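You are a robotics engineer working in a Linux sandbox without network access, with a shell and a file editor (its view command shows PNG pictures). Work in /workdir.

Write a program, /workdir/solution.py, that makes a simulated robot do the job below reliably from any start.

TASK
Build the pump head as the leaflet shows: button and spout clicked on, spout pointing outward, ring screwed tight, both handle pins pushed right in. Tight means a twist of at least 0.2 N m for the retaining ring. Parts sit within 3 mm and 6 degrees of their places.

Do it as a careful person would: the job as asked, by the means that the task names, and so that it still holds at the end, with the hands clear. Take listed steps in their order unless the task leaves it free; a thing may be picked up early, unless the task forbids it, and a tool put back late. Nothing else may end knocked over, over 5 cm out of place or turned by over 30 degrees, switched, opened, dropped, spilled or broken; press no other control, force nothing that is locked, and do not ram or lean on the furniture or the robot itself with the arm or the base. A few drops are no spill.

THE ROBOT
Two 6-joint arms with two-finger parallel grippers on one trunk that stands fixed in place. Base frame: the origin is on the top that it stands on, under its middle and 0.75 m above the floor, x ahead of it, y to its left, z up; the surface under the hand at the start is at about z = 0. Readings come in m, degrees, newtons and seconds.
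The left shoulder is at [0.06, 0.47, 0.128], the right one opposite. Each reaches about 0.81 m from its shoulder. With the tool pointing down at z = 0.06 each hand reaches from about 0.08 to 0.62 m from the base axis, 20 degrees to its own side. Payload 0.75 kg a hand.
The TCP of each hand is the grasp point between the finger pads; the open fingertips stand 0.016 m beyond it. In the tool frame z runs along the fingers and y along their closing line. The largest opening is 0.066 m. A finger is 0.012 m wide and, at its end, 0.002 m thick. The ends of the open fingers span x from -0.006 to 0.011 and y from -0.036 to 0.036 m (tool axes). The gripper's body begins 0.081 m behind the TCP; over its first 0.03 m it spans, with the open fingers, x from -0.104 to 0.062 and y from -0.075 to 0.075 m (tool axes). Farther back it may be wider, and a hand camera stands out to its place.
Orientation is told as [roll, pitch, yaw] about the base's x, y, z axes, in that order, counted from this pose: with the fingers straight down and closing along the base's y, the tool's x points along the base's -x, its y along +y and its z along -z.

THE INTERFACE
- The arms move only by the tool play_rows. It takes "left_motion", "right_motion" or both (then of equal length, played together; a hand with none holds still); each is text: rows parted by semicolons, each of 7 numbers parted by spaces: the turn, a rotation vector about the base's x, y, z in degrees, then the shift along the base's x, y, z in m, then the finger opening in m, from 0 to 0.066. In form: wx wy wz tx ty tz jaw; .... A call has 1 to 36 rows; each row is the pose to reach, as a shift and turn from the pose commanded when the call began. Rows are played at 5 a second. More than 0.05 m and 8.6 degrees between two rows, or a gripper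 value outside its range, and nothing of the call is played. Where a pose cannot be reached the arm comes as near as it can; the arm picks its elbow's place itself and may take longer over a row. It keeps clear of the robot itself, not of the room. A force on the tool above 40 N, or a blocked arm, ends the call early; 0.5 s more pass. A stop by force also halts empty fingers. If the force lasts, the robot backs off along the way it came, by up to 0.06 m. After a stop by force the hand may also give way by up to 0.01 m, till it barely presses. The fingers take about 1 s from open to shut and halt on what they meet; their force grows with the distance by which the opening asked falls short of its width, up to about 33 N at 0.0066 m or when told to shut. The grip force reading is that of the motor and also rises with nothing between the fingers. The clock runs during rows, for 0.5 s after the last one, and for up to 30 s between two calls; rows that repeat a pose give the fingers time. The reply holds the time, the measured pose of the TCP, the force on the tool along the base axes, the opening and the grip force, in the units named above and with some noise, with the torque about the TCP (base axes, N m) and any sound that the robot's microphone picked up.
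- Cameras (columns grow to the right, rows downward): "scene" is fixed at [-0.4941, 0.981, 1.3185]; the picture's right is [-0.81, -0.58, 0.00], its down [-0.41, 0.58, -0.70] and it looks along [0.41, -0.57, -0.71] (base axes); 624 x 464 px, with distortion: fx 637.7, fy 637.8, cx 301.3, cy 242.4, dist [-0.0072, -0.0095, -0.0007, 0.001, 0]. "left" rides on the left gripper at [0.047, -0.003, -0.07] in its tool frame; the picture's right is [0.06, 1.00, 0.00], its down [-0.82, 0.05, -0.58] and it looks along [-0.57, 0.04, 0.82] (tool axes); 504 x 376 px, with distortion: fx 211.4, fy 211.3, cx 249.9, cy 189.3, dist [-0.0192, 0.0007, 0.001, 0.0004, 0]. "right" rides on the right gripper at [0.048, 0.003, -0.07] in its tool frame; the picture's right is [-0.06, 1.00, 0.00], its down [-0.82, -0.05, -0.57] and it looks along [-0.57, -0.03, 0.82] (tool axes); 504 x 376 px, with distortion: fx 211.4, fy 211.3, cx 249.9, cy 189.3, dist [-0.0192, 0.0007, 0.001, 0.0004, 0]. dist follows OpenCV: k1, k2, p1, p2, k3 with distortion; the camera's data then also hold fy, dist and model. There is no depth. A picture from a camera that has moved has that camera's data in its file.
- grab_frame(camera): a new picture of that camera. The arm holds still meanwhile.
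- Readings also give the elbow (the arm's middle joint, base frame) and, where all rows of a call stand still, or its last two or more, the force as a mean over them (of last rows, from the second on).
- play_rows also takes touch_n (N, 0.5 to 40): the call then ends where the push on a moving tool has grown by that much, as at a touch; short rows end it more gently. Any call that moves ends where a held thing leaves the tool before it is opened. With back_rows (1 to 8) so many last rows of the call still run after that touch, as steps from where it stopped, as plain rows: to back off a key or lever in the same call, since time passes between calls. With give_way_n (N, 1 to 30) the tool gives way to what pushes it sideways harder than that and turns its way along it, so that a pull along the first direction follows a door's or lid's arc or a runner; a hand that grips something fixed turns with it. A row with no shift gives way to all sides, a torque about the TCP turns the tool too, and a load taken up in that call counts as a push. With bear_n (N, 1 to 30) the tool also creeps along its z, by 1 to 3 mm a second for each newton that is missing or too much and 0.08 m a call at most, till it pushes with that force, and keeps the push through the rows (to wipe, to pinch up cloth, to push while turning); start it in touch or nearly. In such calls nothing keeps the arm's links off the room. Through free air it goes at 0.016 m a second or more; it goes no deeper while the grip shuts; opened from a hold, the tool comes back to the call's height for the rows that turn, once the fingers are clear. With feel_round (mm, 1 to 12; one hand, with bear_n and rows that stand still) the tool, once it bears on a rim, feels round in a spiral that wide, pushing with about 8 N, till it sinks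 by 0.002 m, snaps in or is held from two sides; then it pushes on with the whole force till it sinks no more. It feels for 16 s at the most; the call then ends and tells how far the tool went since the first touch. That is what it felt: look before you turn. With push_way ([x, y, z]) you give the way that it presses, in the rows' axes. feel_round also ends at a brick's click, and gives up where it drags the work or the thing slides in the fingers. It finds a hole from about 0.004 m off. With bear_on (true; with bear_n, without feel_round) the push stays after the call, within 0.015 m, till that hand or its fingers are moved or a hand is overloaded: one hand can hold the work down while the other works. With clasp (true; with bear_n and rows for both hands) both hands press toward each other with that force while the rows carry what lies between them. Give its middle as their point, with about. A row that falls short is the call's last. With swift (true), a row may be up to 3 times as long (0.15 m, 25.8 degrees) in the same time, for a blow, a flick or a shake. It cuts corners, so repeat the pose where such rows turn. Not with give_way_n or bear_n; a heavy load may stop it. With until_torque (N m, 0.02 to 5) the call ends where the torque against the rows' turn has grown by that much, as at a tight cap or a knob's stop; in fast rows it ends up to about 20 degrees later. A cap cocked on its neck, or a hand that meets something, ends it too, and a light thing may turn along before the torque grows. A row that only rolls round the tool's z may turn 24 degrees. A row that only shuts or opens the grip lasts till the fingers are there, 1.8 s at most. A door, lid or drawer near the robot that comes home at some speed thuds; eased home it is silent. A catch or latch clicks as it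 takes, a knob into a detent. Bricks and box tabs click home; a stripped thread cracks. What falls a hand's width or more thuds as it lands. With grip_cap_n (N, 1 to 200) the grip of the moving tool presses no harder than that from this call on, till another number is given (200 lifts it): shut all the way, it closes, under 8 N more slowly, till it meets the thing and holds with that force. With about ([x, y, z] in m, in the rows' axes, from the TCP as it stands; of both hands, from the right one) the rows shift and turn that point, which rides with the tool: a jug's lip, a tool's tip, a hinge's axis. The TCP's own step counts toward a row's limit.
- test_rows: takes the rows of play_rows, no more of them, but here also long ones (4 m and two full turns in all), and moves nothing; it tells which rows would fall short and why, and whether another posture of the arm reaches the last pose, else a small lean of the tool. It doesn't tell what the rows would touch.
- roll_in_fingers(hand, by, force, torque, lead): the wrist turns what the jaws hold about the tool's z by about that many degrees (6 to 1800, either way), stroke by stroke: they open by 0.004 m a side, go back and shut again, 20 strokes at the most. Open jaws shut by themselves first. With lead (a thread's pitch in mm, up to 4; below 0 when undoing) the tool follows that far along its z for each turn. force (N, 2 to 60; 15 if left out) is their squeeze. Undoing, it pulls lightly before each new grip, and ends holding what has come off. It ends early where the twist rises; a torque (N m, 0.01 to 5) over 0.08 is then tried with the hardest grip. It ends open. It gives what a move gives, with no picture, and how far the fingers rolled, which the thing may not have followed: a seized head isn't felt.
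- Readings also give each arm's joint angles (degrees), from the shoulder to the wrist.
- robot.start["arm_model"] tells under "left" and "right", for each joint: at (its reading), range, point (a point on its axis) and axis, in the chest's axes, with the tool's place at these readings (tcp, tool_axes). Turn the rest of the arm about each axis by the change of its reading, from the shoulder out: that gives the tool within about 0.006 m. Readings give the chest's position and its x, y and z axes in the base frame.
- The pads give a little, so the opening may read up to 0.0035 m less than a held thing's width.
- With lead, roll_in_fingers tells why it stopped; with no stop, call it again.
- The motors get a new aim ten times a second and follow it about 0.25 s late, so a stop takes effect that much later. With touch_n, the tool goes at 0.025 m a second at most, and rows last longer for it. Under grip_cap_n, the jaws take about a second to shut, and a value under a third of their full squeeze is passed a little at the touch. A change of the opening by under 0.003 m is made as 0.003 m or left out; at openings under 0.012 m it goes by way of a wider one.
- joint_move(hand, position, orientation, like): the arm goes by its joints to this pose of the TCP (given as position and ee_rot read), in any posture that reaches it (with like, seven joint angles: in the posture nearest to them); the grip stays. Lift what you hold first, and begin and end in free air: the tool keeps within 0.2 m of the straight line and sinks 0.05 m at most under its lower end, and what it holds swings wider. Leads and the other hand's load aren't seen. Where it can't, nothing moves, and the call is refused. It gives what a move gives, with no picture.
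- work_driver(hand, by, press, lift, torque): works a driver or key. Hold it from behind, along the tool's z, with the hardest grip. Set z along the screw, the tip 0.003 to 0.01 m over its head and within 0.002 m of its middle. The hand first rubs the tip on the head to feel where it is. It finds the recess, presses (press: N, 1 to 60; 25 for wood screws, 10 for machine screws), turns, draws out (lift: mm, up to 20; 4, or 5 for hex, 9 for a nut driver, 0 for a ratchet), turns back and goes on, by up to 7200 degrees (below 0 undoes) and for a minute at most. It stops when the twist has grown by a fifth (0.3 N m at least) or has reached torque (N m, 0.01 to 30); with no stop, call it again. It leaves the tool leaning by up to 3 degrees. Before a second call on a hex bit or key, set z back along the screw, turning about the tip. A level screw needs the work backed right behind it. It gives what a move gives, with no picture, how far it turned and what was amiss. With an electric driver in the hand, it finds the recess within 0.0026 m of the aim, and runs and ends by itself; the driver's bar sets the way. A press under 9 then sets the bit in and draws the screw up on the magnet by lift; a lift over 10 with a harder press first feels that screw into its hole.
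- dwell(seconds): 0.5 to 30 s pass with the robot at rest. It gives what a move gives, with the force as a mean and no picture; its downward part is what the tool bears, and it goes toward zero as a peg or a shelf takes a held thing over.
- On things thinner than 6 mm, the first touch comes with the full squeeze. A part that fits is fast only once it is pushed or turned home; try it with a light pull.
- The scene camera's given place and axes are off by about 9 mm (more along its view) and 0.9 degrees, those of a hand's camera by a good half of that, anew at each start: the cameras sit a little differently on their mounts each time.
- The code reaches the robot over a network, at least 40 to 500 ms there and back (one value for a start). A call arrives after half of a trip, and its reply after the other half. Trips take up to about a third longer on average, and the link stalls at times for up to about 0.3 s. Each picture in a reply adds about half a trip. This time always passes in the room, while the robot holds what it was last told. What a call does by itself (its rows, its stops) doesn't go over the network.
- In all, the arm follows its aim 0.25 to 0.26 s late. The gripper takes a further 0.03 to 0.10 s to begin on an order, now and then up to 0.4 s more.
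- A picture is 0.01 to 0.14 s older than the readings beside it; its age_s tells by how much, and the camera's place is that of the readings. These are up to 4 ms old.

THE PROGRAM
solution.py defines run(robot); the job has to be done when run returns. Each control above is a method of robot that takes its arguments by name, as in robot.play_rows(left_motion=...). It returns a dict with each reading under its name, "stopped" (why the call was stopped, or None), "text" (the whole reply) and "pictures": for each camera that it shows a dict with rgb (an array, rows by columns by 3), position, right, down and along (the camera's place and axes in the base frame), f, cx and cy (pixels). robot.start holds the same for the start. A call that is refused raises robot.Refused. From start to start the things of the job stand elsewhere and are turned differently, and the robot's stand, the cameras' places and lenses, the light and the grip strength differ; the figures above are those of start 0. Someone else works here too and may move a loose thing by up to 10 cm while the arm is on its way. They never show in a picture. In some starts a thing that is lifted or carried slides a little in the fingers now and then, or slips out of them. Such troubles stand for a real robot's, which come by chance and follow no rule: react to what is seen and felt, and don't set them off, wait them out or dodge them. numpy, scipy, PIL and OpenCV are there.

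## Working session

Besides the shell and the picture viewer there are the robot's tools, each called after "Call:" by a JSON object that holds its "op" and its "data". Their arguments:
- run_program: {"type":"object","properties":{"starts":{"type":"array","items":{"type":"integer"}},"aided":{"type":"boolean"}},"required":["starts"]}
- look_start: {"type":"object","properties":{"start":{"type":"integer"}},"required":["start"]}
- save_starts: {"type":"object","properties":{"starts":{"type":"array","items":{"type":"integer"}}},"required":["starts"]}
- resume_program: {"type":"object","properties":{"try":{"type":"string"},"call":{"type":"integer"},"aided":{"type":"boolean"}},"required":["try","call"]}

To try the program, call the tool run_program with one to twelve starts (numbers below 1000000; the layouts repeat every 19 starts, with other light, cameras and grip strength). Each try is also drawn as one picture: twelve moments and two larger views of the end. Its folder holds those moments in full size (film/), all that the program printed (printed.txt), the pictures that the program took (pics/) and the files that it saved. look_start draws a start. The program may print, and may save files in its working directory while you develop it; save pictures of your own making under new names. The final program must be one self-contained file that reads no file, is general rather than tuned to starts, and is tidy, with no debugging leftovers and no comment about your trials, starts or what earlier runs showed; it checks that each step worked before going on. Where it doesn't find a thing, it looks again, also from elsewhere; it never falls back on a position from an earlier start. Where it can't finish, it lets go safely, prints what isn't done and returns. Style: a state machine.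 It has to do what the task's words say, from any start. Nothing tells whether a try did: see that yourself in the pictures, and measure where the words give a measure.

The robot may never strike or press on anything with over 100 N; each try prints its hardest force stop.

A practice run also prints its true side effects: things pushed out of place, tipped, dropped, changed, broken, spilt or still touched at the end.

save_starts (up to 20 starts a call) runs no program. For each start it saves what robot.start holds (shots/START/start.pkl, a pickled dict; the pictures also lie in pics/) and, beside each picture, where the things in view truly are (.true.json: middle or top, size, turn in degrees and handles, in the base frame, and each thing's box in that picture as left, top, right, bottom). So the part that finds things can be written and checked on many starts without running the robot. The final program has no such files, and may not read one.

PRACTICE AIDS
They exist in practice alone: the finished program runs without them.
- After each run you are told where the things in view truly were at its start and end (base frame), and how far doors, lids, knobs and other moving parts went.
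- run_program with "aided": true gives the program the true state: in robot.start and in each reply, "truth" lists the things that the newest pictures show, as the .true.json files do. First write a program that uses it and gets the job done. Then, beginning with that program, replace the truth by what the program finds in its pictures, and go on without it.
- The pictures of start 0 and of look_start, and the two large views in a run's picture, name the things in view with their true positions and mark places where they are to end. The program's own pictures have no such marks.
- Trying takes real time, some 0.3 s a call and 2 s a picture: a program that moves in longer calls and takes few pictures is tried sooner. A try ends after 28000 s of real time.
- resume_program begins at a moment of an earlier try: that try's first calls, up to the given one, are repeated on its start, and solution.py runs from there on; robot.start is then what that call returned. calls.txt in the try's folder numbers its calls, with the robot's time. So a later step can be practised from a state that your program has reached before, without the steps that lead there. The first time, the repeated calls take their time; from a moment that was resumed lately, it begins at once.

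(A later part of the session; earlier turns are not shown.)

```bash
cd /workdir; cat src/80_bench.py
```

```text
# ------------------------------------------------------------------------------------------ the bench

SURVEY = [(0, 220, 200, -120, 15), (15, 200, 240, -30, -10), (40, 280, 240, 0, -10), (70, 440, 240, -30, -10),
          (65, 420, 220, 50, 0), (40, 360, 220, -70, 10), (25, 250, 200, 100, 15)]
PARK = 5, 240, 240
SAFE_HEIGHT = 85                                             # above everything that may stand on the mat
SNUG = [0.8, 0.25, 1.2, 0.8, 0.8, 1.5]                       # how well a load's place in the fingers is known
SLIPPED = [3, 0.25, 3, 1, 10, 3]
MOST = 100                                                   # pixels; a longer outline tells no more than this
LARGE = ['tray', 'housing', 'handle', 'ring', 'button', 'bellows']
SMALL = ['valve', 'pin', 'pin', 'spout', 'spring']


def lookouts(tilts, distances):
    """Tool poses from which the hand's camera looks at the origin."""
    to_tool = DOWN @ turn(EY, 15) @ shift(-47, 0, 70)
    return np.array([turn(EZ, around) @ turn(EY, tilt) @ shift(z=away) @ turn(EZ, roll) @ to_tool
                     for around in range(0, 360, 20) for tilt in tilts for away in distances
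                     for roll in (0, 35, -35, 180, 145, -145)])


OVERLOOKS = lookouts((25, 40), (240, 280))


class LoadFit:
    """The load of a hand, as its own camera and maybe others show it."""

    def __init__(self, arm, own, views):
        self.arm, self.camera = arm, own.camera
        self.site = Node(self.tool() @ arm.held)
        self.sights = [Sight(view, arm.load.shape, self.site, inverse(arm.grip.site), most=MOST) for view in views]

    def tool(self):
        return self.camera.value @ inverse(self.arm.mount.value)

    def held(self):
        return inverse(self.tool()) @ self.site.value

    def tie(self, sigma):
        return Tie([self.site, self.camera], lambda: gap(self.held(), self.arm.taken) / (UNITS * sigma))

    def search(self, sights):
        """Tries the ways in which the load may have turned and slid between the pads."""
        tool = self.tool()
        poses = [tool @ nudge(self.arm.taken, np.r_[0, 0, 0, EY * a * DEG]) for a in range(-24, 25, 4)]
        slide(self.sights + [s for s in sights if s.node is not self.site], poses,
              grid((6, 1), (0, 1), (6, 1)) * MM @ tool[:3, :3].T)

    def take_over(self, slipped):
        arm = self.arm
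        arm.held = self.held()
        arm.taken = arm.held if slipped else arm.taken
        arm.load.value = arm.pose() @ arm.point()


class Bench:
    """The two arms and the things before them."""

    def __init__(self, robot):
        self.robot = robot
        self.arms = left, right = [Arm(robot, name) for name in SIDES]
        left.other, right.other = right, left
        self.things = [Thing(kind) for kind in LARGE + SMALL]
        self.pump, self.fitted = self.thing('housing'), {}   # the fitted parts, with their poses in the housing
        self.part = None                                     # the part whose turn it is
        self.ground, self.scenery = np.ones(PLAN.shape[:2], np.uint8), np.zeros((0, 3))

    def thing(self, kind):
        return next((t for t in self.things if t.kind == kind), None)

    def holder(self, thing):
        return next((arm for arm in self.arms if arm.load and arm.load is thing), None)

    def free_arms(self):
        return [arm for arm in self.arms if not arm.load]

    def standing(self):
        return [t for t in self.things if not t.lost and not self.holder(t)]

    def join(self, thing, M):
        """Counts a part as one with the housing from now on, at a pose in the housing's frame."""
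        self.things.remove(thing)
        self.fitted[thing] = M
        self.reshape()

    def single_out(self, thing):
        """Counts a fitted part as a thing of its own again."""
        thing.value = self.pump.value @ self.fitted.pop(thing)
        self.things.append(thing)
        self.reshape()

    def reshape(self):
        outer = [(t.shape, M) for t, M in self.fitted.items() if t.kind not in ('valve', 'spring')]
        self.pump.shape = SHAPES['housing'].joined(outer)

    def obstacles(self, near=None, but=None):
        """Dots on all that a hand has to keep clear of; dense only about one place, if one is given."""
        dots = np.vstack([t.dots() for t in self.standing() if t is not but] + [self.scenery[:0]])
        if near is None:
            return np.vstack([dots[::5], self.scenery])
        away = np.linalg.norm(dots[:, :2] - near[:2], axis=1)
        scenery = self.scenery[np.linalg.norm(self.scenery[:, :2] - near[:2], axis=1) < 0.3]
        return np.vstack([dots[away < 0.07], dots[(away >= 0.07) & (away < 0.3)][::8], scenery])

    # ---- looking

    def sweep(self, arm):
        """Views of an arm's half of the bench; the arm begins and ends parked."""
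        views = []
        for place in SURVEY:
            arm.swing(arm.joints(polar(arm.side, *place)))
            views.append(arm.look())
        arm.swing(arm.joints(polar(arm.side, *PARK)))
        return views

    def take_stock(self):
        """Looks the bench over with both hand cameras, finds how the arms are off and where the things lie."""
        views = []
        for arm in self.arms:
            arm.home(arm.joints(polar(arm.side, *PARK)))
        for arm in self.arms:
            own = [arm.view(self.robot.start['pictures'][arm.name], OPEN)] + self.sweep(arm)
            arm.find_mount(own)
            views += own
        line_up(views)
        for kinds, reaches in ((LARGE, (6, 4, 3)), (SMALL, (3, 2))):
            for thing in (t for t in self.things if t.kind in kinds):
                self.locate(thing, views)
                if thing.kind == 'tray':
                    self.ground = open_ground(views, self.standing())
            bundle(views, self.standing(), reaches)
        self.ground = open_ground(views, self.standing())
        self.scenery = scenery(self.ground)

    def locate(self, thing, views, within=np.inf, hints=()):
        """Looks for a lost thing in some views, within a distance of where it was."""
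        near = np.linalg.norm(PLAN - thing.centre()[:2], axis=2) < within
        found = find(thing, views, self.standing(), cv2.erode(self.ground, disc(0.01)) * near, hints)
        if found and found.score > 0.2:
            thing.value, thing.score, thing.lost = found.value, found.score, False
            if thing is self.pump:
                self.refit(thing, views, 4, None)

    def overlook(self, place, count):
        """Views of a place from above, from several sides, by the free hand that is best placed for it."""
        poses, views = pose(p=place * [1, 1, 0]) @ OVERLOOKS, []
        arm = min(self.free_arms(), key=lambda arm: np.percentile(arm.strain(poses).clip(0, 9), 20))
        self.park(arm.other)
        dots = np.vstack([self.obstacles(), arm.other.dots()])
        cameras, costs = (poses @ arm.mount.value)[:, :3, 3], arm.strain(poses)
        for _ in range(count):
            _, k = cheapest(costs, lambda k: 0 if clearance(poses[k], dots, OPEN, OPEN) > 15 else np.inf)
            if k is not None:
                self.travel(arm, poses[k], OPEN)
                views.append(arm.look())
                costs = costs + 4 * ramp(np.linalg.norm(cameras - cameras[k], axis=1), 0.2, 0)
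        return views

    def refit(self, thing, views, reach=12, turns=(0, -6, 6, -12, 12)):
        """Fits a thing to some views near where it was; returns False if they show that it is not there.

        With no turns to try, it may be turned any way."""
        for arm in self.arms:
            if arm.load and arm.load is not thing:
                arm.load.value = arm.pose() @ arm.point()
        before, sights = thing.value, sights_of(thing, views, [t for t in self.things if not t.lost])
        if len(paint_marks(sights)) < 4:
            return True
        if self.holder(thing):
            slide(sights, [before], grid(*[(min(reach, 6), 1)] * 3) * MM)
            adjust(sights, [tie(thing, thing.value.copy(), [3, 3, 3, 1.5, 1.5, 1.5])], (4, 2, 2))
        else:
            shifts = grid(*[(reach, 1 + reach / 40)] * 2, (3, 3)) * MM
            if turns is None:
                slide(sights, [before], shifts)
                orient(sights)
                turns, shifts = (0, -4, 4), grid((3, 1), (3, 1), (0, 1)) * MM
            upright = thing.kind in ROUND and abs(before[2, 2]) > 0.9
            slide(sights, [thing.spun(a) for a in turns[:1 if upright else None]], shifts)
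            adjust(sights, [thing.resting(sinking=3)], (4, 2, 2))
        if not shown(thing, sights):
            thing.value = before
        return thing.value is not before

    def fit(self, thing, *details, **more):
        if not self.refit(thing, *details, **more):
            thing.mirages.append(thing.centre())
            raise Lost(thing)

    def fit_load(self, arm, view):
        """Finds how the load sits in the fingers, from the hand's own picture."""
        load = LoadFit(arm, view, [view])
        sights = load.sights + [Sight(view, t.shape, fixed(t), weight=0) for t in self.standing() if t is self.pump]
        view.camera.free = False
        adjust(sights, [load.tie(SNUG)])
        load.take_over(improve(sights, [load.tie(SLIPPED)], lambda: load.search(sights), 0.1, load.sights))

    # ---- moving

    def travel(self, arm, M, opening=None, floor=SAFE_HEIGHT):
        """Takes the hand to a pose; on a long way the fingers and the load keep above a height."""
        goal, load = arm.joints(M), arm.load_box()
        if goal is None:
            raise Trouble(f'the {arm.name} arm cannot reach there')
        dots = np.vstack([self.obstacles(), arm.other.dots()])
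        widths = min(arm.opening, opening or OPEN), max(arm.opening, opening or 0)

        def room(q):
            return clearance(arm.tool(q), dots, *widths, load)

        needed = min(14, room(arm.q) - 1, room(goal) - 1)
        floor *= np.linalg.norm(gap(M, arm.pose())[:2]) > 0.04
        for height in (h for h in (0, 40, SAFE_HEIGHT, 105, 130, 160, 200, 240) if h >= floor):
            corners = [arm.raised(arm.pose(), height), arm.raised(M, height), goal]
            if all(q is not None for q in corners):
                path = joint_path([arm.q] + corners)
                if all(room(q) >= needed and room((q + r) / 2) >= needed for q, r in zip(path, [arm.q] + path)):
                    return arm.swing(*corners, opening=opening)
        raise Trouble(f'the {arm.name} arm finds no clear way')

    def park(self, arm):
        """Takes an arm out of the other one's way."""
        M = polar(arm.side, *PARK) @ shift(z=100 if arm.load else 0)
        if distance(arm.pose(), M) > 40:
            self.travel(arm, M)


def paint_marks(sights):
    return [mark for sight, others in (covering(sights) if sights else []) for mark in sight.paint_marks(others)]


def shown(thing, sights):
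    """Whether the pictures show a thing's edges and paints where it is thought to be."""
    thing.score, thing.paint = mean_score(sights), np.mean(paint_marks(sights) + [0])
    return thing.score > (0.22 if thing.kind == 'housing' else 0.27) and thing.paint > 0.35


def scenery(ground):
    """Dots on the robot's column and on a slope, as steep as the leaflet, that rises over all unknown ground."""
    depth = cv2.distanceTransform(1 - ground, cv2.DIST_L2, 3)[::5, ::5] * CELL
    k = (depth > 0) & (depth < 0.15) & (PLAN[::5, ::5, 0] > -0.08)
    column = [circle(np.interp(z, (0.065, 0.12), (0.05, 0.02)), 16) + z * EZ for z in np.arange(0, 0.4, 0.015)]
    return np.vstack([np.c_[PLAN[::5, ::5][k], 0.02 + 1.5 * depth[k]], *column])
```

```bash
cd /workdir; cat src/82_plans.py src/85_hands.py
```

```text
# ------------------------------------------------------------------------------------------- planning

Fit = collections.namedtuple('Fit', 'seats entry stages tolerance')
FITS = {   # a part's seats in the housing; how far out along its axis it enters and is fed to; how well it is aimed
    'valve': Fit([shift(z=14)], 12, [4], [0.6, 0.6, 1, 1.5, 1.5, 30]),
    'spring': Fit([shift(z=20)], 9, [3], [0.8, 0.8, 1, 1.5, 1.5, 30]),
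    'bellows': Fit([shift(z=20)], 34, [28, 15, 1.5], [0.5, 0.5, 1, 0.7, 0.7, 30]),
    'button': Fit([shift(z=58)], 8, [2], [0.5, 0.5, 1, 1, 1, 30]),
    'ring': Fit([shift(z=52)], 10, [0.5], [0.5, 0.5, 1, 0.6, 0.6, 30]),
    'spout': Fit([shift(64.2, 0, 18.9)], 11, [6], [0.4, 0.4, 1, 1, 1, 1]),
    'handle': Fit([shift(-4, 0, 27.7)], 16.5, [13, 5, 0.5], [1, 0.4, 1, 0.6, 0.6, 0.5]),
    'pin': Fit([shift(0, s * 30, 35.3) @ turn(EX, -s * 90) for s in (1, -1)], 24, [20, 13, 7], [0.4, 0.4, 1, 1, 1, 30]),
}
APPROACH = shift(12, 0, -50)                                 # from a grip to the pose at which its thing is looked at
MIDDLE = np.array([0.27, 0, 0])                              # where both hands work with ease
STANCES = np.array([pose(p=MIDDLE + spot) @ turn(EZ, yaw)
                    for spot in grid((0.17, 0.02), (0.21, 0.02), (0, 1)) for yaw in range(0, 360, 30)])
MEETINGS = np.array([pose(p=MIDDLE + spot + EZ * z) @ turn(EZ, yaw) @ turn(EX, roll) @ turn(EY, pitch)
                     for spot in grid((0.1, 0.1), (0.1, 0.1), (0, 1)) for z in (0.09, 0.14, 0.2, 0.3)
                     for yaw, roll, pitch in grid((40, 20), (15, 15), (20, 20))])
LOOKOUTS = lookouts((30, 42, 54, 66), (140, 165, 200, 245, 300))
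PIN_HEAD = shift(z=35)

Route = collections.namedtuple('Route', 'cost arm grip tool first meeting')        # first: the other hand's grip, if any
Option = collections.namedtuple('Option', 'cost arm grip tool above seat route')   # poses in the housing's frame


def effort(arm, M):
    """The cost of one or many tool poses: the arm's strain and the tool's lean."""
    lean = np.arccos(np.clip(-M[..., 2, 2], -1, 1)) / DEG
    return arm.strain(M) + np.where(lean < 56, (lean / 25) ** 2, np.inf)


def price(option, stances):
    """The cost of an option with the pump at one or many poses."""
    return option.cost + effort(option.arm, stances @ option.tool) + 0.3 * option.arm.strain(stances @ option.above)


class Planner(Bench):
    """Chooses hands, grips and places."""

    def takings(self, thing, families):
        """For each free arm and each family of grips, the easiest way to take a thing where it lies."""
        dots, mat = self.obstacles(thing.centre(), thing), thing.lowest() / MM * (thing.lowest() < 5 * MM)
        for arm, family in itertools.product(self.free_arms(), families):
            tools = thing.value @ np.array([grip.tool for grip in family])
            cost, k = cheapest(effort(arm, tools) + 0.3 * arm.strain(tools @ APPROACH),
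                               lambda k: cramped(tools[k], dots, family[k], family[k].wide, mat))
            if k is not None:
                yield Route(cost, arm, family[k], family[k].tool, None, None)

    def holds(self, thing, families):
        """The ways to have a thing in a hand with a grip of some families, the easiest first."""
        arm = self.holder(thing)
        if arm:
            return [Route(0, arm, arm.grip, inverse(arm.point()), None, None) for f in families if arm.grip in f]
        return sorted(self.takings(thing, families), key=first)

    def passing(self, giving, grips):
        """The easiest way for the other hand to take a part over with one of some grips, or None."""
        giver, taker, dots = giving.arm, giving.arm.other, self.obstacles()
        fingers, best = apply(giving.tool, hand_dots(round(giving.grip.width + 6))), None
        for grip in grips:
            a, b = giving.tool[:3, 2], grip.tool[:3, 2]
            room = min(clearance(grip.tool @ back, fingers, grip.width, grip.wide, mat=-1000)
                       for back in (np.eye(4), APPROACH)) if angle(a, b) > 70 else 0
            least = 4 + giving.cost + 3 * ramp(room, 8, 2) + (angle(b, -EZ) / 25) ** 2
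            if room > 2 and (best is None or least < best.cost - 1):
                across = unit(b - a) * giver.side
                up = unit(np.cross(across, np.cross(0.01 * giving.tool[:3, 0] - a - b, across)))
                X = MEETINGS @ inverse(pose(np.c_[np.cross(across, up), across, up], grip.site[:3, 3]))
                hands = (giver, X @ giving.tool), (taker, X @ grip.tool), (taker, X @ grip.tool @ APPROACH)
                over_pump = ramp(np.linalg.norm(X[:, :2, 3] - self.pump.value[:2, 3], axis=1), 0.13, 0.06)
                cost, k = cheapest(sum(arm.strain(M) for arm, M in hands) + 6 * X[:, 2, 3] + over_pump, lambda k: max(
                    0 if clearance(M[k], dots, 0, OPEN) > 25 else np.inf for _, M in hands))
                if k is not None and (best is None or least + cost < best.cost):
                    best = Route(least + cost, taker, grip, grip.tool, giving.grip, X[k])
        return best

    def free_seats(self, kind):
        return [seat for seat in FITS[kind].seats
                if all(t.kind != kind or distance(M, seat) > 30 for t, M in self.fitted.items())]

    def fittings(self, thing):
        """The options for bringing a part to a free seat: at once, or else by way of the other hand."""
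        options = self.seatings(thing, self.holds(thing, FITTING[thing.kind]))
        if all(option.cost + (angle(option.tool[:3, 2], -EZ) / 25) ** 2 > 3 for option in options):
            givings = self.holds(thing, SHIFTING[thing.kind] + FITTING[thing.kind])
            for family in FITTING[thing.kind]:
                routes = filter(None, (self.passing(giving, family) for giving in givings))
                options += self.seatings(thing, sorted(itertools.islice(routes, 4), key=first)[:2])
        return options

    def seatings(self, thing, routes):
        fit, options, spins = FITS[thing.kind], [], SPINS if thing.kind in ROUND else [0]
        for route, seat, spin in itertools.product(routes, self.free_seats(thing.kind), spins):
            seat = seat @ turn(EZ, spin)
            tool, outside = seat @ shift(z=fit.stages[-1]) @ route.tool, seat @ shift(z=fit.entry + 9)
            if tool[2, 2] < -0.55:
                cost = route.cost / 2 + cramped(tool, self.pump.shape.dots, route.grip, route.grip.width + 4)
                above = shift(z=SAFE_HEIGHT + 6 - outside[2, 3] / MM) @ outside @ route.tool
                options.append(Option(cost, route.arm, route.grip, tool, above, seat, route))
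        return [option for option in options if option.cost < np.inf]

    def pokings(self, arm, seat):
        """The options for pushing on the head of a pin with an edge of the shut fingers."""
        head, options = seat @ PIN_HEAD, []
        for swing, lean, (spin, x) in itertools.product(range(-30, 31, 15), (30, 40, 50), ((0, 7.9), (180, -1.9))):
            edge = shift(x, 0, TIP_Z)
            tool = (pose(p=head[:3, 3]) @ turn(EZ, heading(head[:3, 2]) + swing) @ turn(EY, lean) @ turn(EZ, spin)
                    @ DOWN @ inverse(edge))
            above = pose(p=0.03 * head[:3, 2] + 0.05 * EZ) @ tool
            options.append(Option((swing / 30) ** 2 + (50 - lean) / 30, arm, Grip(edge, 0, 0), tool, above, seat, None))
        return options

    def easiest(self, options):
        """The cost of the best of some options with the pump where it stands, and that option."""
        def hindrance(k):
            option = options[k]
            M = self.pump.value @ option.tool
            tight = 0.5 * cramped(M, self.obstacles(M[:3, 3], self.pump), option.grip, option.grip.width + 4)
            return tight + (0.5 * max(0, self.lookout_for(option)[0] - 1.6) if option.route and tight < np.inf else 0)

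        cost, k = cheapest(np.array([price(option, self.pump.value) for option in options]), hindrance)
        return cost, None if k is None else options[k]

    def crowding(self, stances):
        """The cost of places for the pump that are out of the way or near other things."""
        dots, spots = self.obstacles(but=self.pump), stances[:, :2, 3]
        room = 118 if any(t.kind == 'ring' for t in self.fitted) else 90
        gaps = [cKDTree(dots[dots[:, 2] > low * MM, :2]).query(spots)[0] / MM - radius
                for low, radius in ((0, 60), (8.5, 80), (24, room), (120, 135))]
        return np.sum(((spots - MIDDLE[:2]) / 0.13) ** 2, 1) + 2 * ramp(np.min(gaps, 0), 12, -25), np.min(gaps[:2], 0)

    def trouble_at(self, stance, teams):
        """The cost of a step with the pump at some pose, with all that would hinder the hands and their sight."""
        now, self.pump.value = self.pump.value, stance
        cost = min(sum(self.easiest(role)[0] for role in team) for team in teams)
        self.pump.value = now
        return cost

    def pump_move(self, teams):
        """A better place for the pump, if moving it is worth while: arm, grip and goal; else None.

        Each team lists roles that have to be filled at once, and each role lists its options."""
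        stances = np.vstack([[self.pump.value], STANCES])
        costs, gaps = self.crowding(stances)
        staying = costs[0] + 2 * self.trouble_at(self.pump.value, teams)
        stances, costs = STANCES[gaps[1:] > 5], costs[1:][gaps[1:] > 5]
        least = np.min([sum(functools.reduce(np.minimum, (price(o, stances) for o in role), np.inf + costs)
                            for role in team) for team in teams], 0)
        families = FITTING['pump' if any(t.kind == 'ring' for t in self.fitted) else 'housing']
        routes = list(self.takings(self.pump, singly(families)))
        if not routes:
            return None
        carrying = 0.25 * np.array([route.cost + effort(route.arm, stances @ route.tool) for route in routes])
        costs += carrying.min(0) + 2 * np.linalg.norm(stances[:, :3, 3] - self.pump.value[:3, 3], axis=1)
        rough, best = costs + 2 * least, (staying - 2.5, None)
        for _ in range(16):
            k = rough.argmin()
            if rough[k] < best[0]:
                route, total = routes[carrying[:, k].argmin()], costs[k] + 2 * self.trouble_at(stances[k], teams)
                best = min(best, (total, (route.arm, route.grip, stances[k])), key=first)
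                rough[np.linalg.norm((stances - stances[k])[:, :2] * [1, 1, 1, 8], axis=(1, 2)) < 0.6] = np.inf
        return best[1]

    def lookout_for(self, option):
        """The cost of the pose from which the other hand best sees a part about to enter its seat, and that pose."""
        part, watcher, around = self.part.shape, option.arm.other, self.pump.dots()
        goal = self.pump.value @ option.seat @ shift(z=FITS[self.part.kind].entry + 2.5)
        M, target = goal @ option.route.tool, apply(goal, part.centre * [0, 0, 0.5])
        around = around[np.linalg.norm(around - target, axis=1) < 0.02 + part.radius]
        marks = np.vstack([apply(goal, part.dots[part.few]), around[np.linspace(0, len(around) - 1, 140).astype(int)]])
        covers = np.vstack([hand(round(option.grip.width)).triangles(M), part.triangles(goal),
                            self.pump.shape.triangles(self.pump.value)])
        worker = [apply(N, hand_dots(OPEN)) for N in (M, self.pump.value @ option.tool, self.pump.value @ option.above)]
        dots = np.vstack([self.obstacles(target), *worker])
        poses = pose(p=target) @ LOOKOUTS
        cameras = (poses @ watcher.mount.value)[:, :3, 3]

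        def unseen(k):
            if clearance(poses[k], dots, OPEN, OPEN) < 12:
                return np.inf
            seen = (~hidden(marks - cameras[k], covers - cameras[k])).reshape(2, -1).mean(1)
            return -0.7 * np.log(np.clip(seen / 0.35, 0.01, 1)).sum()

        blur = np.linalg.norm(cameras - target, axis=1) / (0.4 + abs(unit(cameras - target) @ M[:3, 1]))
        cost, k = cheapest(0.3 * watcher.strain(poses) + np.log(blur / 0.1), unseen)
        return cost, None if k is None else poses[k]

    def free_spot(self, arm):
        """A pose in which to lay the load on the bare mat, tilted as it is held, where it is easy to take again."""
        M, shape, dots = arm.pose() @ arm.point(), arm.load.shape, self.obstacles()
        M[:3, 3] -= apply(M, shape.centre) * [1, 1, 0] + apply(M, shape.corners)[:, 2].min() * EZ
        steps = grid((0.15, 0.03), (0.21, 0.03), (0, 1))
        spots = MIDDLE + 0.15 * arm.side * EY + steps
        free = cKDTree(dots[:, :2]).query(spots[:, :2])[0] - shape.radius
        costs = np.sum((steps / 0.12) ** 2, 1) + 10 * ramp(free, 0.05, 0) + arm.strain(np.array([pose(DOWN[:3, :3], p) for p in spots]))
        goals = np.array([pose(p=spot) @ turn(EZ, yaw) @ M for spot in spots for yaw in range(0, 360, 30)])
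        tools = goals @ inverse(arm.point())
        _, k = cheapest(np.repeat(costs, 12) + arm.strain(tools), lambda k: cramped(tools[k], dots, arm.grip, OPEN, -100))
        if k is None:
            raise Trouble(f'there is no free spot for the {arm.load.kind}')
        return goals[k]
# ------------------------------------------------------------------------------- taking and setting down

class Hands(Planner):
    """Takes, passes and sets down things."""

    def take(self, arm, thing, grip):
        """Looks at a thing from close by and closes the fingers on it, on the bench or in the other hand."""
        giver, views = self.holder(thing), []
        if not giver:
            self.park(arm.other)
        for back, reach in ((APPROACH, 25), (shift(z=-22), 4)):
            M = thing.value @ grip.tool @ back
            arm.line(M) if views else self.travel(arm, M, grip.wide)
            views.append(arm.look())
            self.fit(thing, views, reach)
            if thing.kind in ROUND:                          # no picture tells how it is turned about its axis
                thing.value = thing.value @ turn(EZ, gap(inverse(thing.value) @ M, grip.tool)[5] / DEG)
        M, tray = thing.value @ grip.tool, self.thing('tray')
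        if not giver and not tray.lost and cv2.dilate(footprint(tray), disc(0.02))[cells(M[:3, 3])]:
            self.refit(tray, views, 4, [0])
        if clearance(M, self.obstacles(M[:3, 3], thing), grip.width, grip.wide, mat=-5) < -2:
            raise Trouble(f'there is no room for this grip on the {thing.kind}')
        arm.way_out = M @ shift(z=-35)
        arm.settle(M @ shift(z=-14), [1.2, 1, 3, 2, 2, 3], tries=3)
        M = M @ shift(z=min(1.5 * thing.misses, 4))
        arm.line(M, speed=5)
        arm.settle(M, [1, 1, 0.8, 2, 2, 3], tries=4)
        self.grasp(arm, thing, grip)
        miss = gap(inverse(arm.pose()) @ thing.value @ grip.site, grip.held)
        arm.load, arm.grip, arm.way_out, thing.misses = thing, grip, None, 0
        thing.mirages.clear()
        arm.taken = arm.held = nudge(grip.held, miss * [1, 0, 1, 0, 1, 0])
        if giver:
            self.let_go(giver, 6)
        else:
            arm.line(shift(z=9 if thing is self.pump else 22) @ arm.pose(), speed=6)
        self.fit_load(arm, arm.look())

    def grasp(self, arm, thing, grip):
        """Shuts the fingers and checks that they meet the thing's width."""
        arm.fingers(0)
        if abs(arm.opening + 1.3 - grip.width) > 3:
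            thing.misses += 1
            raise Trouble(f'the fingers closed to {arm.opening:.1f} mm on the {thing.kind}')

    def let_go(self, arm, wider=8):
        """Opens the fingers and draws them back."""
        if arm.load:
            arm.drop()
        arm.way_out = arm.pose() @ shift(z=-30)
        arm.fingers(arm.opening + 1.5 + wider)
        arm.leave()

    def set_down(self, arm, goal):
        """Stands the load on the mat."""
        self.travel(arm, shift(z=9) @ goal @ inverse(arm.point()), floor=0 if arm.load is self.pump else 40)
        self.fit_load(arm, arm.look())
        arm.line(shift(z=-1.5) @ goal @ inverse(arm.point()), speed=4)
        self.let_go(arm)

    def hand_over(self, thing, route):
        """Passes a part to the other hand, which takes it with another grip."""
        giver = route.arm.other
        self.park(route.arm)
        self.travel(giver, route.meeting @ inverse(giver.point()))
        self.fit_load(giver, giver.look())
        self.take(route.arm, thing, route.grip)
```

```bash
cd /workdir; cat src/88_fitting.py src/90_job.py
```

```text
# ------------------------------------------------------------------------------------- fitting the parts

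PUSHES = 10, 16, 22                                          # N, tried in turn on a part that clicks
PINCHES = 8, 14, 20, 26
TIGHT = 0.25                                                 # N m as read, with the wrist's own friction


class Fitter(Hands):
    """While one hand fits a part, the other looks on from the side."""

    def tool_at(self, arm, seat, out=0):
        """The tool's pose when the load is some millimetres out of a seat."""
        return self.pump.value @ seat @ shift(z=out) @ inverse(arm.point())

    def off(self, thing, seat):
        """How far a thing is from a seat, in mm and degrees along the seat's axes."""
        return gap(inverse(self.pump.value @ seat) @ thing.value, np.eye(4)) / UNITS

    def post(self, option):
        """Posts the other hand to watch the load go to its seat."""
        arm = option.arm
        self.fit(self.pump, [arm.look()], 25)
        _, M = self.lookout_for(option)
        if M is None:
            raise Trouble(f'the {arm.other.name} hand finds no place to look on')
        self.travel(arm.other, M, OPEN)
        self.lookout = None
        self.watch(arm)

    def watch(self, arm, drift=0.5, free=True):
        """Finds the load and the pump in the pictures of both hands at once, as the working arm's joints have them.

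        The arm's reckoning may have drifted by some millimetres since the last time. Only a load that is free
        of the pump is seen well enough to tell whether it has slipped."""
        own, far = arm.look(), arm.other.look(self.lookout)
        pump, reckoned, load = self.pump, own.camera.value, LoadFit(arm, own, [own, far])
        mouth = apply(self.option.seat, FITS[self.part.kind].entry * MM * EZ)

        def nearness(points, contour):
            return 1 + 5 * ramp(np.linalg.norm(points - mouth, axis=1) / MM, 25, 8)

        fixture = [Sight(view, pump.shape, pump, choose=nearness, most=2 * MOST) for view in (far, own)]
        sights = fixture + load.sights
        if self.lookout:
            ties = [tie(pump, pump.value, [3, 3, 0.1, 0.05, 0.05, 2])]
        else:
            before, drift = pump.value, 6
            self.fit(pump, [far], 25, turns=range(-6, 7, 2))
            far.camera.value = pose(p=before[:3, 3] - pump.value[:3, 3]) @ far.camera.value
            pump.value = pose(pump.value[:3, :3], before[:3, 3])
            ties = [pump.resting(), tie(far.camera, far.camera.value, [5, 5, 5, 0.7, 0.7, 0.7])]
            slide([load.sights[1], fixture[1]], [load.site.value], grid(*[(9, 1)] * 3) * MM, [own.camera])
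        ties.append(tie(own.camera, reckoned, np.repeat([drift, 0.1 + drift / 10], 3)))
        adjust(sights, ties + [load.tie(SNUG)])
        improve(sights, ties + [load.tie(SNUG)], lambda: slide(
            sights, [pump.spun(a) for a in range(-6, 7, 2)], grid((8, 1), (8, 1), (0, 1)) * MM), 0.03, fixture)
        slipped = free and improve(sights, ties + [load.tie(SLIPPED)], lambda: load.search(sights), 0.1, load.sights)
        if mean_score(fixture) < 0.22:
            raise Lost(pump)
        load.take_over(slipped)
        for node in (pump, far.camera, own.camera):
            node.value = reckoned @ inverse(own.camera.value) @ node.value
        self.lookout = fixed(far.camera)
        self.scores = [s.score for s in sights]
        return own, far

    def offer(self, arm, seat, tolerance):
        """Holds the load at a pose in the housing's frame, till the pictures agree."""
        for _ in range(4):
            arm.settle(self.pump.value @ seat, tolerance, arm.point())
            self.watch(arm)
            if (abs(self.off(arm.load, seat)) < 1.3 * np.array(tolerance)).all():
                return

    def feed(self, arm, seat, stages):
        """Feeds the load toward its seat, stage by stage; returns whether it went all the way."""
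        for out in stages:
            arm.line(self.tool_at(arm, seat, out), speed=2.5)
            self.watch(arm, free=False)
            if self.off(arm.load, seat)[2] > out + 2.4:
                return False
        return True

    def press_home(self, arm, seat, clicks):
        """Pushes the load harder and harder till it clicks; returns whether it did."""
        arm.line(self.tool_at(arm, seat), speed=2)
        for force in PUSHES:
            if arm.clicks == clicks:
                arm.play(arm.pushing(-force * EZ, arm.point()))
        arm.play(arm.easing())
        return arm.clicks > clicks

    def measure(self, thing, seat, views):
        """How far a released part is from its seat; raises Lost if it is not near there."""
        self.fit(self.pump, views, 5, turns=(0, -3, 3))
        goal = self.pump.value @ seat
        sights = sights_of(thing, views, [self.pump])
        if sights:
            slide(sights, [goal], (grid((1, 1), (1, 1), (7, 1)) + 5 * EZ) * MM @ goal[:3, :3].T)
            adjust(sights, [tie(thing, inverse(self.pump.value) @ thing.value, [1.5, 1.5, 1.5, 3, 3, 3], fixed(self.pump))])
        if not shown(thing, sights):
            raise Lost(thing)
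        return self.off(thing, seat)

    def screw_stroke(self):
        """Takes the ring from above and turns it till it resists or the wrist ends; returns how far it turned freely.

        Pressing down keeps the housing from turning on the mat before the ring is tight."""
        grips = [Grip(shift(z=62), 59.8, 5, spin, pad=0) for spin in range(0, 360, 5)]

        def cost(option):
            arm, grip = option
            M = self.pump.value @ grip.tool
            return arm.strain(M) + np.nan_to_num(abs(arm.side * arm.readings(M)[0][5] / DEG - 160)) / 5

        arm, grip = min(itertools.product(self.arms, grips), key=cost)
        self.park(arm.other)
        M = self.pump.value @ grip.tool
        self.travel(arm, M @ shift(z=-35), OPEN)
        self.fit(self.pump, [arm.look()], 20, None)
        M = pose(M[:3, :3], apply(self.pump.value, grip.tool[:3, 3]))
        arm.way_out = M @ shift(z=-30)
        arm.line(M @ shift(z=-16))
        arm.settle(M @ shift(z=-14), [1, 1, 3, 1, 1, 10], tries=3)
        arm.line(M, speed=5)
        arm.settle(M, [0.6, 0.6, 1, 0.5, 0.5, 10])
        self.grasp(arm, self.pump, grip)
        arm.play(arm.pushing(-min(0.8 * arm.squeeze, 24) * EZ, np.eye(4)))
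        twists = []
        while arm.side * arm.aim[5] > -135 * DEG and sum(twist > TIGHT for twist in twists[-2:]) < 2:
            arm.play([arm.aim - np.r_[np.zeros(5), arm.side * a * DEG] for a in (6, 12, 18, 24, 30, 30)])
            twists.append(arm.torque[2])
        arm.play(arm.easing())
        self.let_go(arm)
        self.twists = twists
        return 30 * sum(twist <= TIGHT for twist in twists)

    def pinch_teams(self):
        seats = FITS['pin'].seats
        return [[self.pokings(arm, seat) for arm, seat in zip(self.arms, order)] for order in (seats, seats[::-1])]

    def pinch_pins(self):
        """Pushes both pins in at once with the fingertips of both hands, so that each hand backs the other."""
        pokes = min(([self.easiest(role) for role in team] for team in self.pinch_teams()),
                    key=lambda team: sum(map(first, team)))
        if any(poke is None for _, poke in pokes):
            raise Trouble('the pins cannot be reached from both sides')
        pokes = [poke for _, poke in pokes]

        def tool(poke, out):
            pin = min(self.fitted.values(), key=lambda M: distance(M, poke.seat) + 99 * abs(M[2, 2]))
            return self.pump.value @ pose(p=poke.seat[:3, 2] * (distance(pin, poke.seat) + out) * MM) @ poke.tool

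        self.park(self.arms[1])
        for poke in pokes:
            self.travel(poke.arm, tool(poke, 20) @ shift(z=-15), 40)
            self.fit(self.pump, [poke.arm.look()], 20 if poke is pokes[0] else 6, (0, -3, 3))
            poke.arm.way_out, poke.arm.touch = poke.arm.pose(), tool(poke, -0.5)
            poke.arm.line(tool(poke, 7), 0)
            poke.arm.settle(tool(poke, 3), [1, 1, 1, 3, 3, 3])
        for arm in self.arms:
            arm.line(arm.touch, speed=2)
        left, right = self.arms
        clicks = left.clicks
        for force in PINCHES:
            if left.clicks < clicks + 2:
                aims = [p.arm.pushing(-force * (self.pump.value @ p.seat)[:3, 2], p.grip.site) for p in pokes]
                left.play(aims[0], others=aims[1])
                self.pinched = force, left.clicks - clicks, left.force, right.force
        left.play(left.easing(), others=right.easing())
        for arm in self.arms:
            arm.leave()
            arm.fingers(40)
# -------------------------------------------------------------------------------------- the state machine

STEPS = ['valve', 'spring', 'bellows', 'button', 'ring', 'screw', 'spout', 'handle', 'pin', 'pin', 'pinch']
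WORDS = {'screw': 'the ring is not tight', 'pinch': 'the pins are not pushed right in'}
LEAD, SCREWED = 3.7, 46.5                                    # the ring's travel in a turn, and its height when tight
MOST_TROUBLES = 8                                            # for one step


class Job(Fitter):
    """Each state does one thing, checks it and returns the next state. Any trouble leads to the state recover."""

    def __init__(self, robot):
        super().__init__(robot)
        self.steps, self.troubles, self.strokes = list(STEPS), 0, 0
        self.option = self.lookout = None

    def advance(self, state):
        try:
            return state()
        except (Trouble, self.robot.Refused) as trouble:
            print(f'{state.__name__}: {trouble}')
            self.troubles += 1
            return self.recover if self.troubles <= MOST_TROUBLES else self.finish

    def done(self):
        self.steps, self.troubles = self.steps[1:], 0
        return self.choose

    def survey(self):
        self.take_stock()
        return self.choose

    def choose(self):
        """Decides from the facts what comes next."""
        if not self.steps:
            return self.finish
        self.part = self.thing(self.steps[0])
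        if self.pump.lost or self.part and self.part.lost:
            return self.search
        return self.screw if self.steps[0] == 'screw' else self.arrange

    def search(self):
        """Looks for a thing that is not where it was: first near there, then all over the bench."""
        thing = self.pump if self.pump.lost else self.part
        hints = [self.pump.value @ seat for seat in self.free_seats(thing.kind)] if thing is self.part else []
        thing.searches += 1
        if thing.searches % 3:
            self.locate(thing, self.overlook(thing.centre(), 3), 0.18, hints)
        if thing.lost:
            for arm in self.arms:
                self.park(arm)
            self.locate(thing, [view for arm in self.free_arms() for view in self.sweep(arm)], hints=hints)
        if thing.lost:
            raise Trouble(f'the {thing.kind} is nowhere to be seen')
        return self.choose

    def arrange(self):
        """Moves or turns the pump if the next step is hard to do where it stands."""
        move = self.pump_move([[self.fittings(self.part)]] if self.part else self.pinch_teams())
        if move:
            arm, grip, goal = move
            self.take(arm, self.pump, grip)
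            self.set_down(arm, goal)
            self.fit(self.pump, [arm.look()])
        return self.fetch if self.part else self.pinch

    def fetch(self):
        """Gets the next part into a hand that can fit it."""
        _, self.option = self.easiest(self.fittings(self.part))
        if not self.option:
            return self.relay
        route = self.option.route
        if not self.holder(self.part):
            self.take(route.arm.other if route.first else route.arm, self.part, route.first or route.grip)
            return self.fetch
        if route.first:
            self.hand_over(self.part, route)
            return self.fetch
        return self.insert

    def relay(self):
        """Lays a part that cannot be fitted from where it is in an easier place."""
        self.troubles += 1
        holds = self.holds(self.part, SHIFTING[self.part.kind] + FITTING[self.part.kind])
        if not holds or self.troubles > MOST_TROUBLES:
            self.part.lost = not self.holder(self.part)
            raise Trouble(f'no grip brings the {self.part.kind} to its place')
        arm = holds[0].arm
        if not arm.load:
            self.take(arm, self.part, holds[0].grip)
        self.set_down(arm, self.free_spot(arm))
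        self.fit(self.part, [arm.look()])
        return self.choose

    def insert(self):
        """Brings the part over the pump, aims it under the other hand's eye and feeds it to its seat."""
        arm, seat, kind = self.option.arm, self.option.seat, self.part.kind
        fit = FITS[kind]
        self.park(arm.other)
        self.travel(arm, self.pump.value @ self.option.above)
        self.post(self.option)
        arm.line(self.tool_at(arm, seat, fit.entry + 8), speed=8)
        arm.way_out, clicks = arm.pose(), arm.clicks
        self.watch(arm, drift=1.5)
        for _ in range(5):
            arm.line(self.tool_at(arm, seat, fit.entry + 3), speed=4)
            self.offer(arm, seat @ shift(z=fit.entry + 2.5), fit.tolerance)
            if self.feed(arm, seat, fit.stages) or arm.clicks > clicks:
                break
        else:
            raise Trouble(f'the {kind} does not go in')
        if kind in ('button', 'spout') and not self.press_home(arm, seat, clicks):
            raise Trouble(f'the {kind} does not click')
        if kind == 'handle':
            arm.line(self.tool_at(arm, shift(x=6.5) @ seat, 0.3), speed=3)
        self.let_go(arm)
        return self.check

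    def check(self):
        """Looks whether the released part sits in its seat."""
        arm, part = self.option.arm, self.part
        seat = shift(x=4 * (part.kind == 'handle')) @ self.option.seat
        out = FITS['pin'].stages[-1] * (part.kind == 'pin')
        off = self.measure(part, seat @ shift(z=out), [arm.look(), arm.other.look(self.lookout)])
        self.offs = off
        if abs(off[:3]).max() > 3 + out / 2 or np.hypot(*off[3:5]) > 6:
            raise Trouble(f'the {part.kind} is not in its seat')
        self.join(part, seat @ shift(z=out + off[2]) if out else seat)
        return self.done()

    def screw(self):
        """Turns the ring by one stroke. It is tight once it resists from the start of a stroke."""
        ring, turned = next(t for t in self.fitted if t.kind == 'ring'), self.screw_stroke()
        self.strokes += 1
        self.fitted[ring] = shift(z=max(self.fitted[ring][2, 3] / MM - turned * LEAD / 360, SCREWED))
        self.reshape()
        if turned > 30:
            if self.strokes > 5:
                raise Trouble('the ring does not get tight')
            return self.screw
        self.fitted[ring] = shift(z=SCREWED)
        self.reshape()
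        self.fit(self.pump, self.overlook(self.pump.centre(), 2), 10, None)
        return self.done()

    def pinch(self):
        """Pushes the pins home and looks how deep each of them is."""
        self.pinch_pins()
        views, outs = [arm.look() for arm in self.arms], []
        for seat in FITS['pin'].seats:
            pin = min((t for t in self.fitted if t.kind == 'pin'), key=lambda t: distance(self.fitted[t], seat))
            self.single_out(pin)
            outs.append(self.measure(pin, seat, views)[2])
            self.join(pin, seat @ shift(z=max(outs[-1], 0)))
        self.offs = outs
        if max(outs) > 1.5:
            raise Trouble('a pin still stands out')
        return self.done()

    def recover(self):
        """Takes the hands out of tight places and makes sure of their aims."""
        for arm in self.arms:
            if arm.way_out is not None:
                arm.play(arm.easing())
                if not arm.load:
                    arm.fingers(max(arm.asked, arm.opening + 8))
                arm.leave()
            arm.home(arm.q)
        for arm in self.arms:
            if arm.load and (arm.load is self.pump or arm.load.lost):
                self.set_down(arm, self.free_spot(arm))
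        return self.choose

    def finish(self):
        """Sets down what is held, takes the hands clear and tells what is not done."""
        for arm in self.arms:
            try:
                if arm.load:
                    self.set_down(arm, self.free_spot(arm))
                self.park(arm)
            except (Trouble, self.robot.Refused) as trouble:
                print(f'finish: {trouble}')
        undone = [WORDS.get(step, f'the {step} is not fitted') for step in self.steps]
        print('Not done: ' + '; '.join(undone) if undone else 'The pump head is built.')


def run(robot):
    job = Job(robot)
    state = job.survey
    while state:
        state = job.advance(state)
```

```bash
cd /workdir; cat build.py dev/runner.py dev/spy.py dev/ed.py dev/w1.py dev/rp.py dev/c.py; ls dev; cat solution.py; ls runs | tail -15
```

```text
import glob,sys
def text(upto='99'): return '\n\n\n'.join(open(f).read().strip('\n') for f in sorted(glob.glob('/workdir/src/*.py')) if f.split('/')[-1][:2]<=upto)+'\n'
if __name__=='__main__':
    open('/workdir/dev/core.py','w').write(text())
    if 'final' in sys.argv: open('/workdir/solution.py','w').write(text())
"Dev only: runs the state machine with a checkpoint before each state and a log in log.txt."
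from exp import *
import traceback
def tr(robot,name):
    return ' '.join('(%d %d %d y%d t%d)'%(*np.round(np.array(c)/MM),y,t) for c,y,t,_ in true(robot,name))
def instrument(job,log):
    def wrap(name,after):
        f=getattr(Job,name)
        def g(self,*a,**k):
            try: r=f(self,*a,**k)
            except Trouble as e: log('   ',name,'!!',e,after(self,a,None)); raise
            log('   ',name,after(self,a,r)); return r
        setattr(Job,name,g)
    def pic(b,views,name):
        if PICS[0]: snap(b,views,'p%04d_%s'%(b.robot.n,name),2)
    def fitlog(b,a,r):
        t=a[0]
        if t.lost: snap(b,a[1],'lost%04d_%s'%(b.robot.n,t.kind),2)
        return '%s sc %.2f paint %.2f at %s yaw %d true %s'%(t.kind,t.score,getattr(t,'paint',0),(t.centre()/MM).round(),heading(t.value[:3,0]),tr(b.robot,NAME.get(t.kind,t.kind)))
    wrap('fit',fitlog)
    def watchlog(b,a,r):
        if r: pic(b,r,'watch')
        return '%s sc %s F %s true %s | %s'%(b.off(a[0].load,b.option.seat) if a[0].load else '',np.array(getattr(b,'scores',[])),a[0].force,tr(b.robot,NAME[b.part.kind]),tr(b.robot,'housing'))
    wrap('watch',watchlog)
    wrap('fit_load',lambda b,a,r:'%s w %.1f'%(gap(a[0].held,a[0].grip.held)/UNITS,a[0].opening)) if PICS[0]>1 else 0
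    wrap('take',lambda b,a,r:'%s %s w %.1f z %s held %s'%(a[0].name,a[1].kind,a[0].opening,a[0].pose()[:3,2],gap(a[0].held,a[2].held)/UNITS if a[0].load else ''))
    def mlog(b,a,r):
        snap(b,a[2],'m%04d_%s'%(b.robot.n,a[0].kind),2); return '%s off %s sc %.2f paint %.2f true %s | %s'%(a[0].kind,r,a[0].score,getattr(a[0],'paint',0),tr(b.robot,NAME[a[0].kind]),tr(b.robot,'housing'))
    wrap('measure',mlog)
    wrap('locate',lambda b,a,r:'%s lost %s sc %.2f at %s z %s true %s'%(a[0].kind,a[0].lost,a[0].score,(a[0].centre()/MM).round(),a[0].value[:3,2],tr(b.robot,NAME.get(a[0].kind,a[0].kind))))
    wrap('press_home',lambda b,a,r:'%s F %s'%(r,a[0].force))
    wrap('screw_stroke',lambda b,a,r:'%s %s'%(r,np.array(getattr(b,'twists',[]))))
    wrap('pinch_pins',lambda b,a,r:'%s'%(getattr(b,'pinched',''),))
PICS=[0]
def go(robot,run=None,tag=None,until=None,pics=0,before=None):
    robot=Spy(robot); f=open('log.txt','w'); PICS[0]=pics
    def log(*a): print(*a,file=f,flush=True)
    job=restore(robot,f'{run}_start{here()}',tag) if run else Job(robot); instrument(job,log)
    state=getattr(job,tag.split('_',1)[1]) if run else job.survey
    if before: state=before(job) or state
    real=sys.stdout
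    class Tee:
        def write(s,x): real.write(x); f.write(x); f.flush()
        def flush(s): pass
    sys.stdout=Tee()
    try:
        while state:
            name=state.__name__; log('==',robot.n,'t',robot.last.get('clock'),name,job.steps[:1])
            if name!='choose': save(job,f'{robot.n}_{name}')
            if until and until(job,name): break
            state=job.advance(state)
    except Exception: log(traceback.format_exc()); print(traceback.format_exc()[-400:])
    sys.stdout=real
"Dev only: wraps the robot, logging all calls."
import pickle,time,numpy as np
np.set_printoptions(precision=2,suppress=True,linewidth=200)
class Spy:
    def __init__(s,robot,n=0): s.robot=robot; s.start=robot.start; s.Refused=robot.Refused; s.n=n; s.log=open('calls.pkl','wb'); s.truth=robot.start.get('truth'); s.last=robot.start
    def __getattr__(s,name):
        def call(**k):
            s.n+=1; r=getattr(s.robot,name)(**k)
            if r.get('truth'): s.truth=r['truth']
            s.last=r; pickle.dump((s.n,name,k,r),s.log); s.log.flush(); return r
        return call
def calls(run):
    f=open(f'/workdir/runs/{run}/calls.pkl','rb')
    while True:
        try: yield pickle.load(f)
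        except EOFError: return
def sub(f,*pairs):
    f='/workdir/src/'+f; s=open(f).read()
    for a,b in pairs:
        assert a in s,(f,a); s=s.replace(a,b)
    open(f,'w').write(s)
def cut(f,a,b,new):
    "replaces from a up to (not including) b"
    f='/workdir/src/'+f; s=open(f).read(); i=s.index(a); j=s.index(b,i) if b else len(s); open(f,'w').write(s[:i]+new+s[j:])
"Dev only: replays the watches of recorded inserts and compares with the truth."
from rp import *
from multiprocessing import Pool
def errors(job,arm):
    k=job.part.kind; T=true(job.robot,NAME[k]); H=true(job.robot,'housing')
    if not T or not H: return None
    P=job.pump.value; h=apply(P,SHAPES['housing'].centre); est=arm.load.centre()-h
    t=min(T,key=lambda t:np.linalg.norm(np.array(t[0])-H[0][0]-est))
    Rt=turn(EZ,H[0][1]-90)[:3,:3]
    e=(P[:3,:3].T@est-Rt.T@(np.array(t[0])-H[0][0]))/MM
    return e,angle(arm.load.value[:3,2],P[:3,2]),t[2],(heading(P[:3,0])-H[0][1]+90+180)%360-180
def one(a):
    run,t=a; job,it=state(run,t); arm=job.option.arm; out=[]; last=None; count=0
    if not arm.load: return out
    if RESET: arm.taken=arm.held=nudge(arm.grip.held,gap(arm.taken,arm.grip.held)*[1,0,1,0,0,0]*(abs(gap(arm.taken,arm.grip.held)[4])<1.5*DEG))
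    for t_ in job.fitted:
        if t_.kind=='ring' and job.part.kind!='ring': job.fitted[t_]=shift(z=46.5); job.reshape()
    job.lookout=None
    for n,a in it:
        try:
            if last is None:
                own=arm.look()
                job.fit(job.pump,[own],25)
            elif a is arm.other and last==(n-1,arm):
                GAIN.clear(); t0=time.time(); vs=job.watch(arm,1.5 if count==1 else 0.5); count+=1; e=errors(job,arm)
                out.append((run[-7:],n,job.part.kind,job.off(arm.load,job.option.seat)[2],e,np.array(job.scores),np.array(GAIN[-2:]),gap(arm.held,arm.grip.held)/UNITS,time.time()-t0))
                if n in PIC: snap(job,vs,f'/workdir/v/w{n}')
                if count>=MAXN: break
        except Trouble as e: out.append((run,n,str(e))); break
        last=n,a
    return out
RESET=False; MAXN=int(os.environ.get('N',5)); PIC=[int(x) for x in os.environ.get('PIC','').split()]
if __name__=='__main__':
    kinds=[a for a in sys.argv[1:] if a in NAME] or list(NAME); runs=[a for a in sys.argv[1:] if '_start' in a]
    jobs=[(r,t) for r in runs for t in tags(r,['insert']) if restore(None,r,t).part.kind in kinds]
    with Pool(2) as p:
        for out in p.imap(one,jobs):
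            for o in out:
                if len(o)==3: print(*o)
                elif o[4] is None: print(*o[:3])
                else: print('%s %d %-7s out %5.1f err %s tilt %4.1f/%d yaw %4.1f sc %s gain %s held %s'%(*o[:4],o[4][0].round(1),*o[4][1:],(o[5]*100).astype(int),(o[6]*100).astype(int),o[7][[0,2,4]].round(1)))
"Dev only: offline replay of recorded pictures against a checkpointed job."
from exp import *
import functools
@functools.lru_cache(2)
def allcalls(run): return {n:(name,k,r) for n,name,k,r in calls(run)}
def marks(run): return [(int(l.split()[1]),l.split()[0]) for l in open(f'/workdir/runs/{run}/marks.txt')]
class Fake:
    class Refused(Exception): pass
    def __init__(s): s.pics={}; s.truth=None; s.n=0
    def grab_frame(s,camera): return s.pics[camera]
def state(run,tag):
    "job, and an iterator that plays the state's calls and yields at each picture"
    fake=Fake(); job=restore(fake,run,tag); C=allcalls(run); n0=fake.n
    n1=min([n for n,_ in marks(run) if n>n0]+[max(C)])
    def play():
        for n in range(n0+1,n1+1):
            name,k,r=C[n]; fake.n=n
            if r.get('truth'): fake.truth=r['truth']
            if name=='grab_frame': fake.pics[k['camera']]=r; yield n,next(a for a in job.arms if a.name==k['camera'])
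            elif 'left_position' in r:
                for a in job.arms: a.read(r)
    return job,play()
def tags(run,what): return [t for n,t in marks(run) if t.split('_',1)[1] in what]
import sys; sys.path.insert(0,'/workdir/dev')
from exp import *
run=sys.argv[1]; a,b=int(sys.argv[2]),int(sys.argv[3])
for n,name,k,r in calls(run):
    if a<=n<=b and name!='grab_frame':
        h=[s for s in ('left','right') if s+'_motion' in k or k.get('hand')==s]
        for s in h: print(n,name,s,len(k.get(s+'_motion','').split(';')),'t',r['clock'],(np.array(r[s+'_position'])*1000).round(1),'w %.1f'%(r[s+'_gripper_width']*1000),'F',r[s+'_contact_force'],'T',r[s+'_torque'],r['stopped'] or '',[l for l in sounds(r) if 'heard' in l or 'short' in l])
    elif a<=n<=b and len(sys.argv)>4: print(n,[(t['name'],(np.array(t['centre'])*1000).round(1).tolist(),t['yaw'],t['tilt']) for t in r['truth'] if any(x in t['name'] for x in sys.argv[4:])])
__pycache__
ba
c.py
cal.py
core.py
cover.py
crops.py
cu.py
d1.py
d2.py
d3.py
d4.py
d5.py
d6.py
data.py
dims.pkl
dims.py
e1.py
ed.py
exp.py
f2.py
fing0.py
fing1.py
fric.npy
fric.py
fric0.py
fric2.py
fric3.py
fric4.py
fric5.py
g1.py
h3.py
h4.py
hand.py
hous.pkl
hous1.py
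hous2.py
k1.py
k2.py
k3.py
k4.py
k5.py
kin.py
lay.py
lined.py
m1.py
m2.py
mm.py
models.py
mont.py
p1.py
rob.py
rp.py
runner.py
s1.py
s2.py
s3.py
s4.py
s5.py
s6.py
s7.py
spy.py
t1.py
t2.py
t3.py
t4.py
t5.py
t6.py
t7.py
tab.py
tray0.py
vis.py
w1.py
import os,sys; sys.path.insert(0,'/workdir/dev')
from runner import go
def run(robot): go(robot)
032_start4
033_start0
033_start10
033_start2
033_start4
034_start0
034_start1
034_start10
034_start2
034_start3
034_start4
034_start5
034_start6
034_start7
034_start8
```

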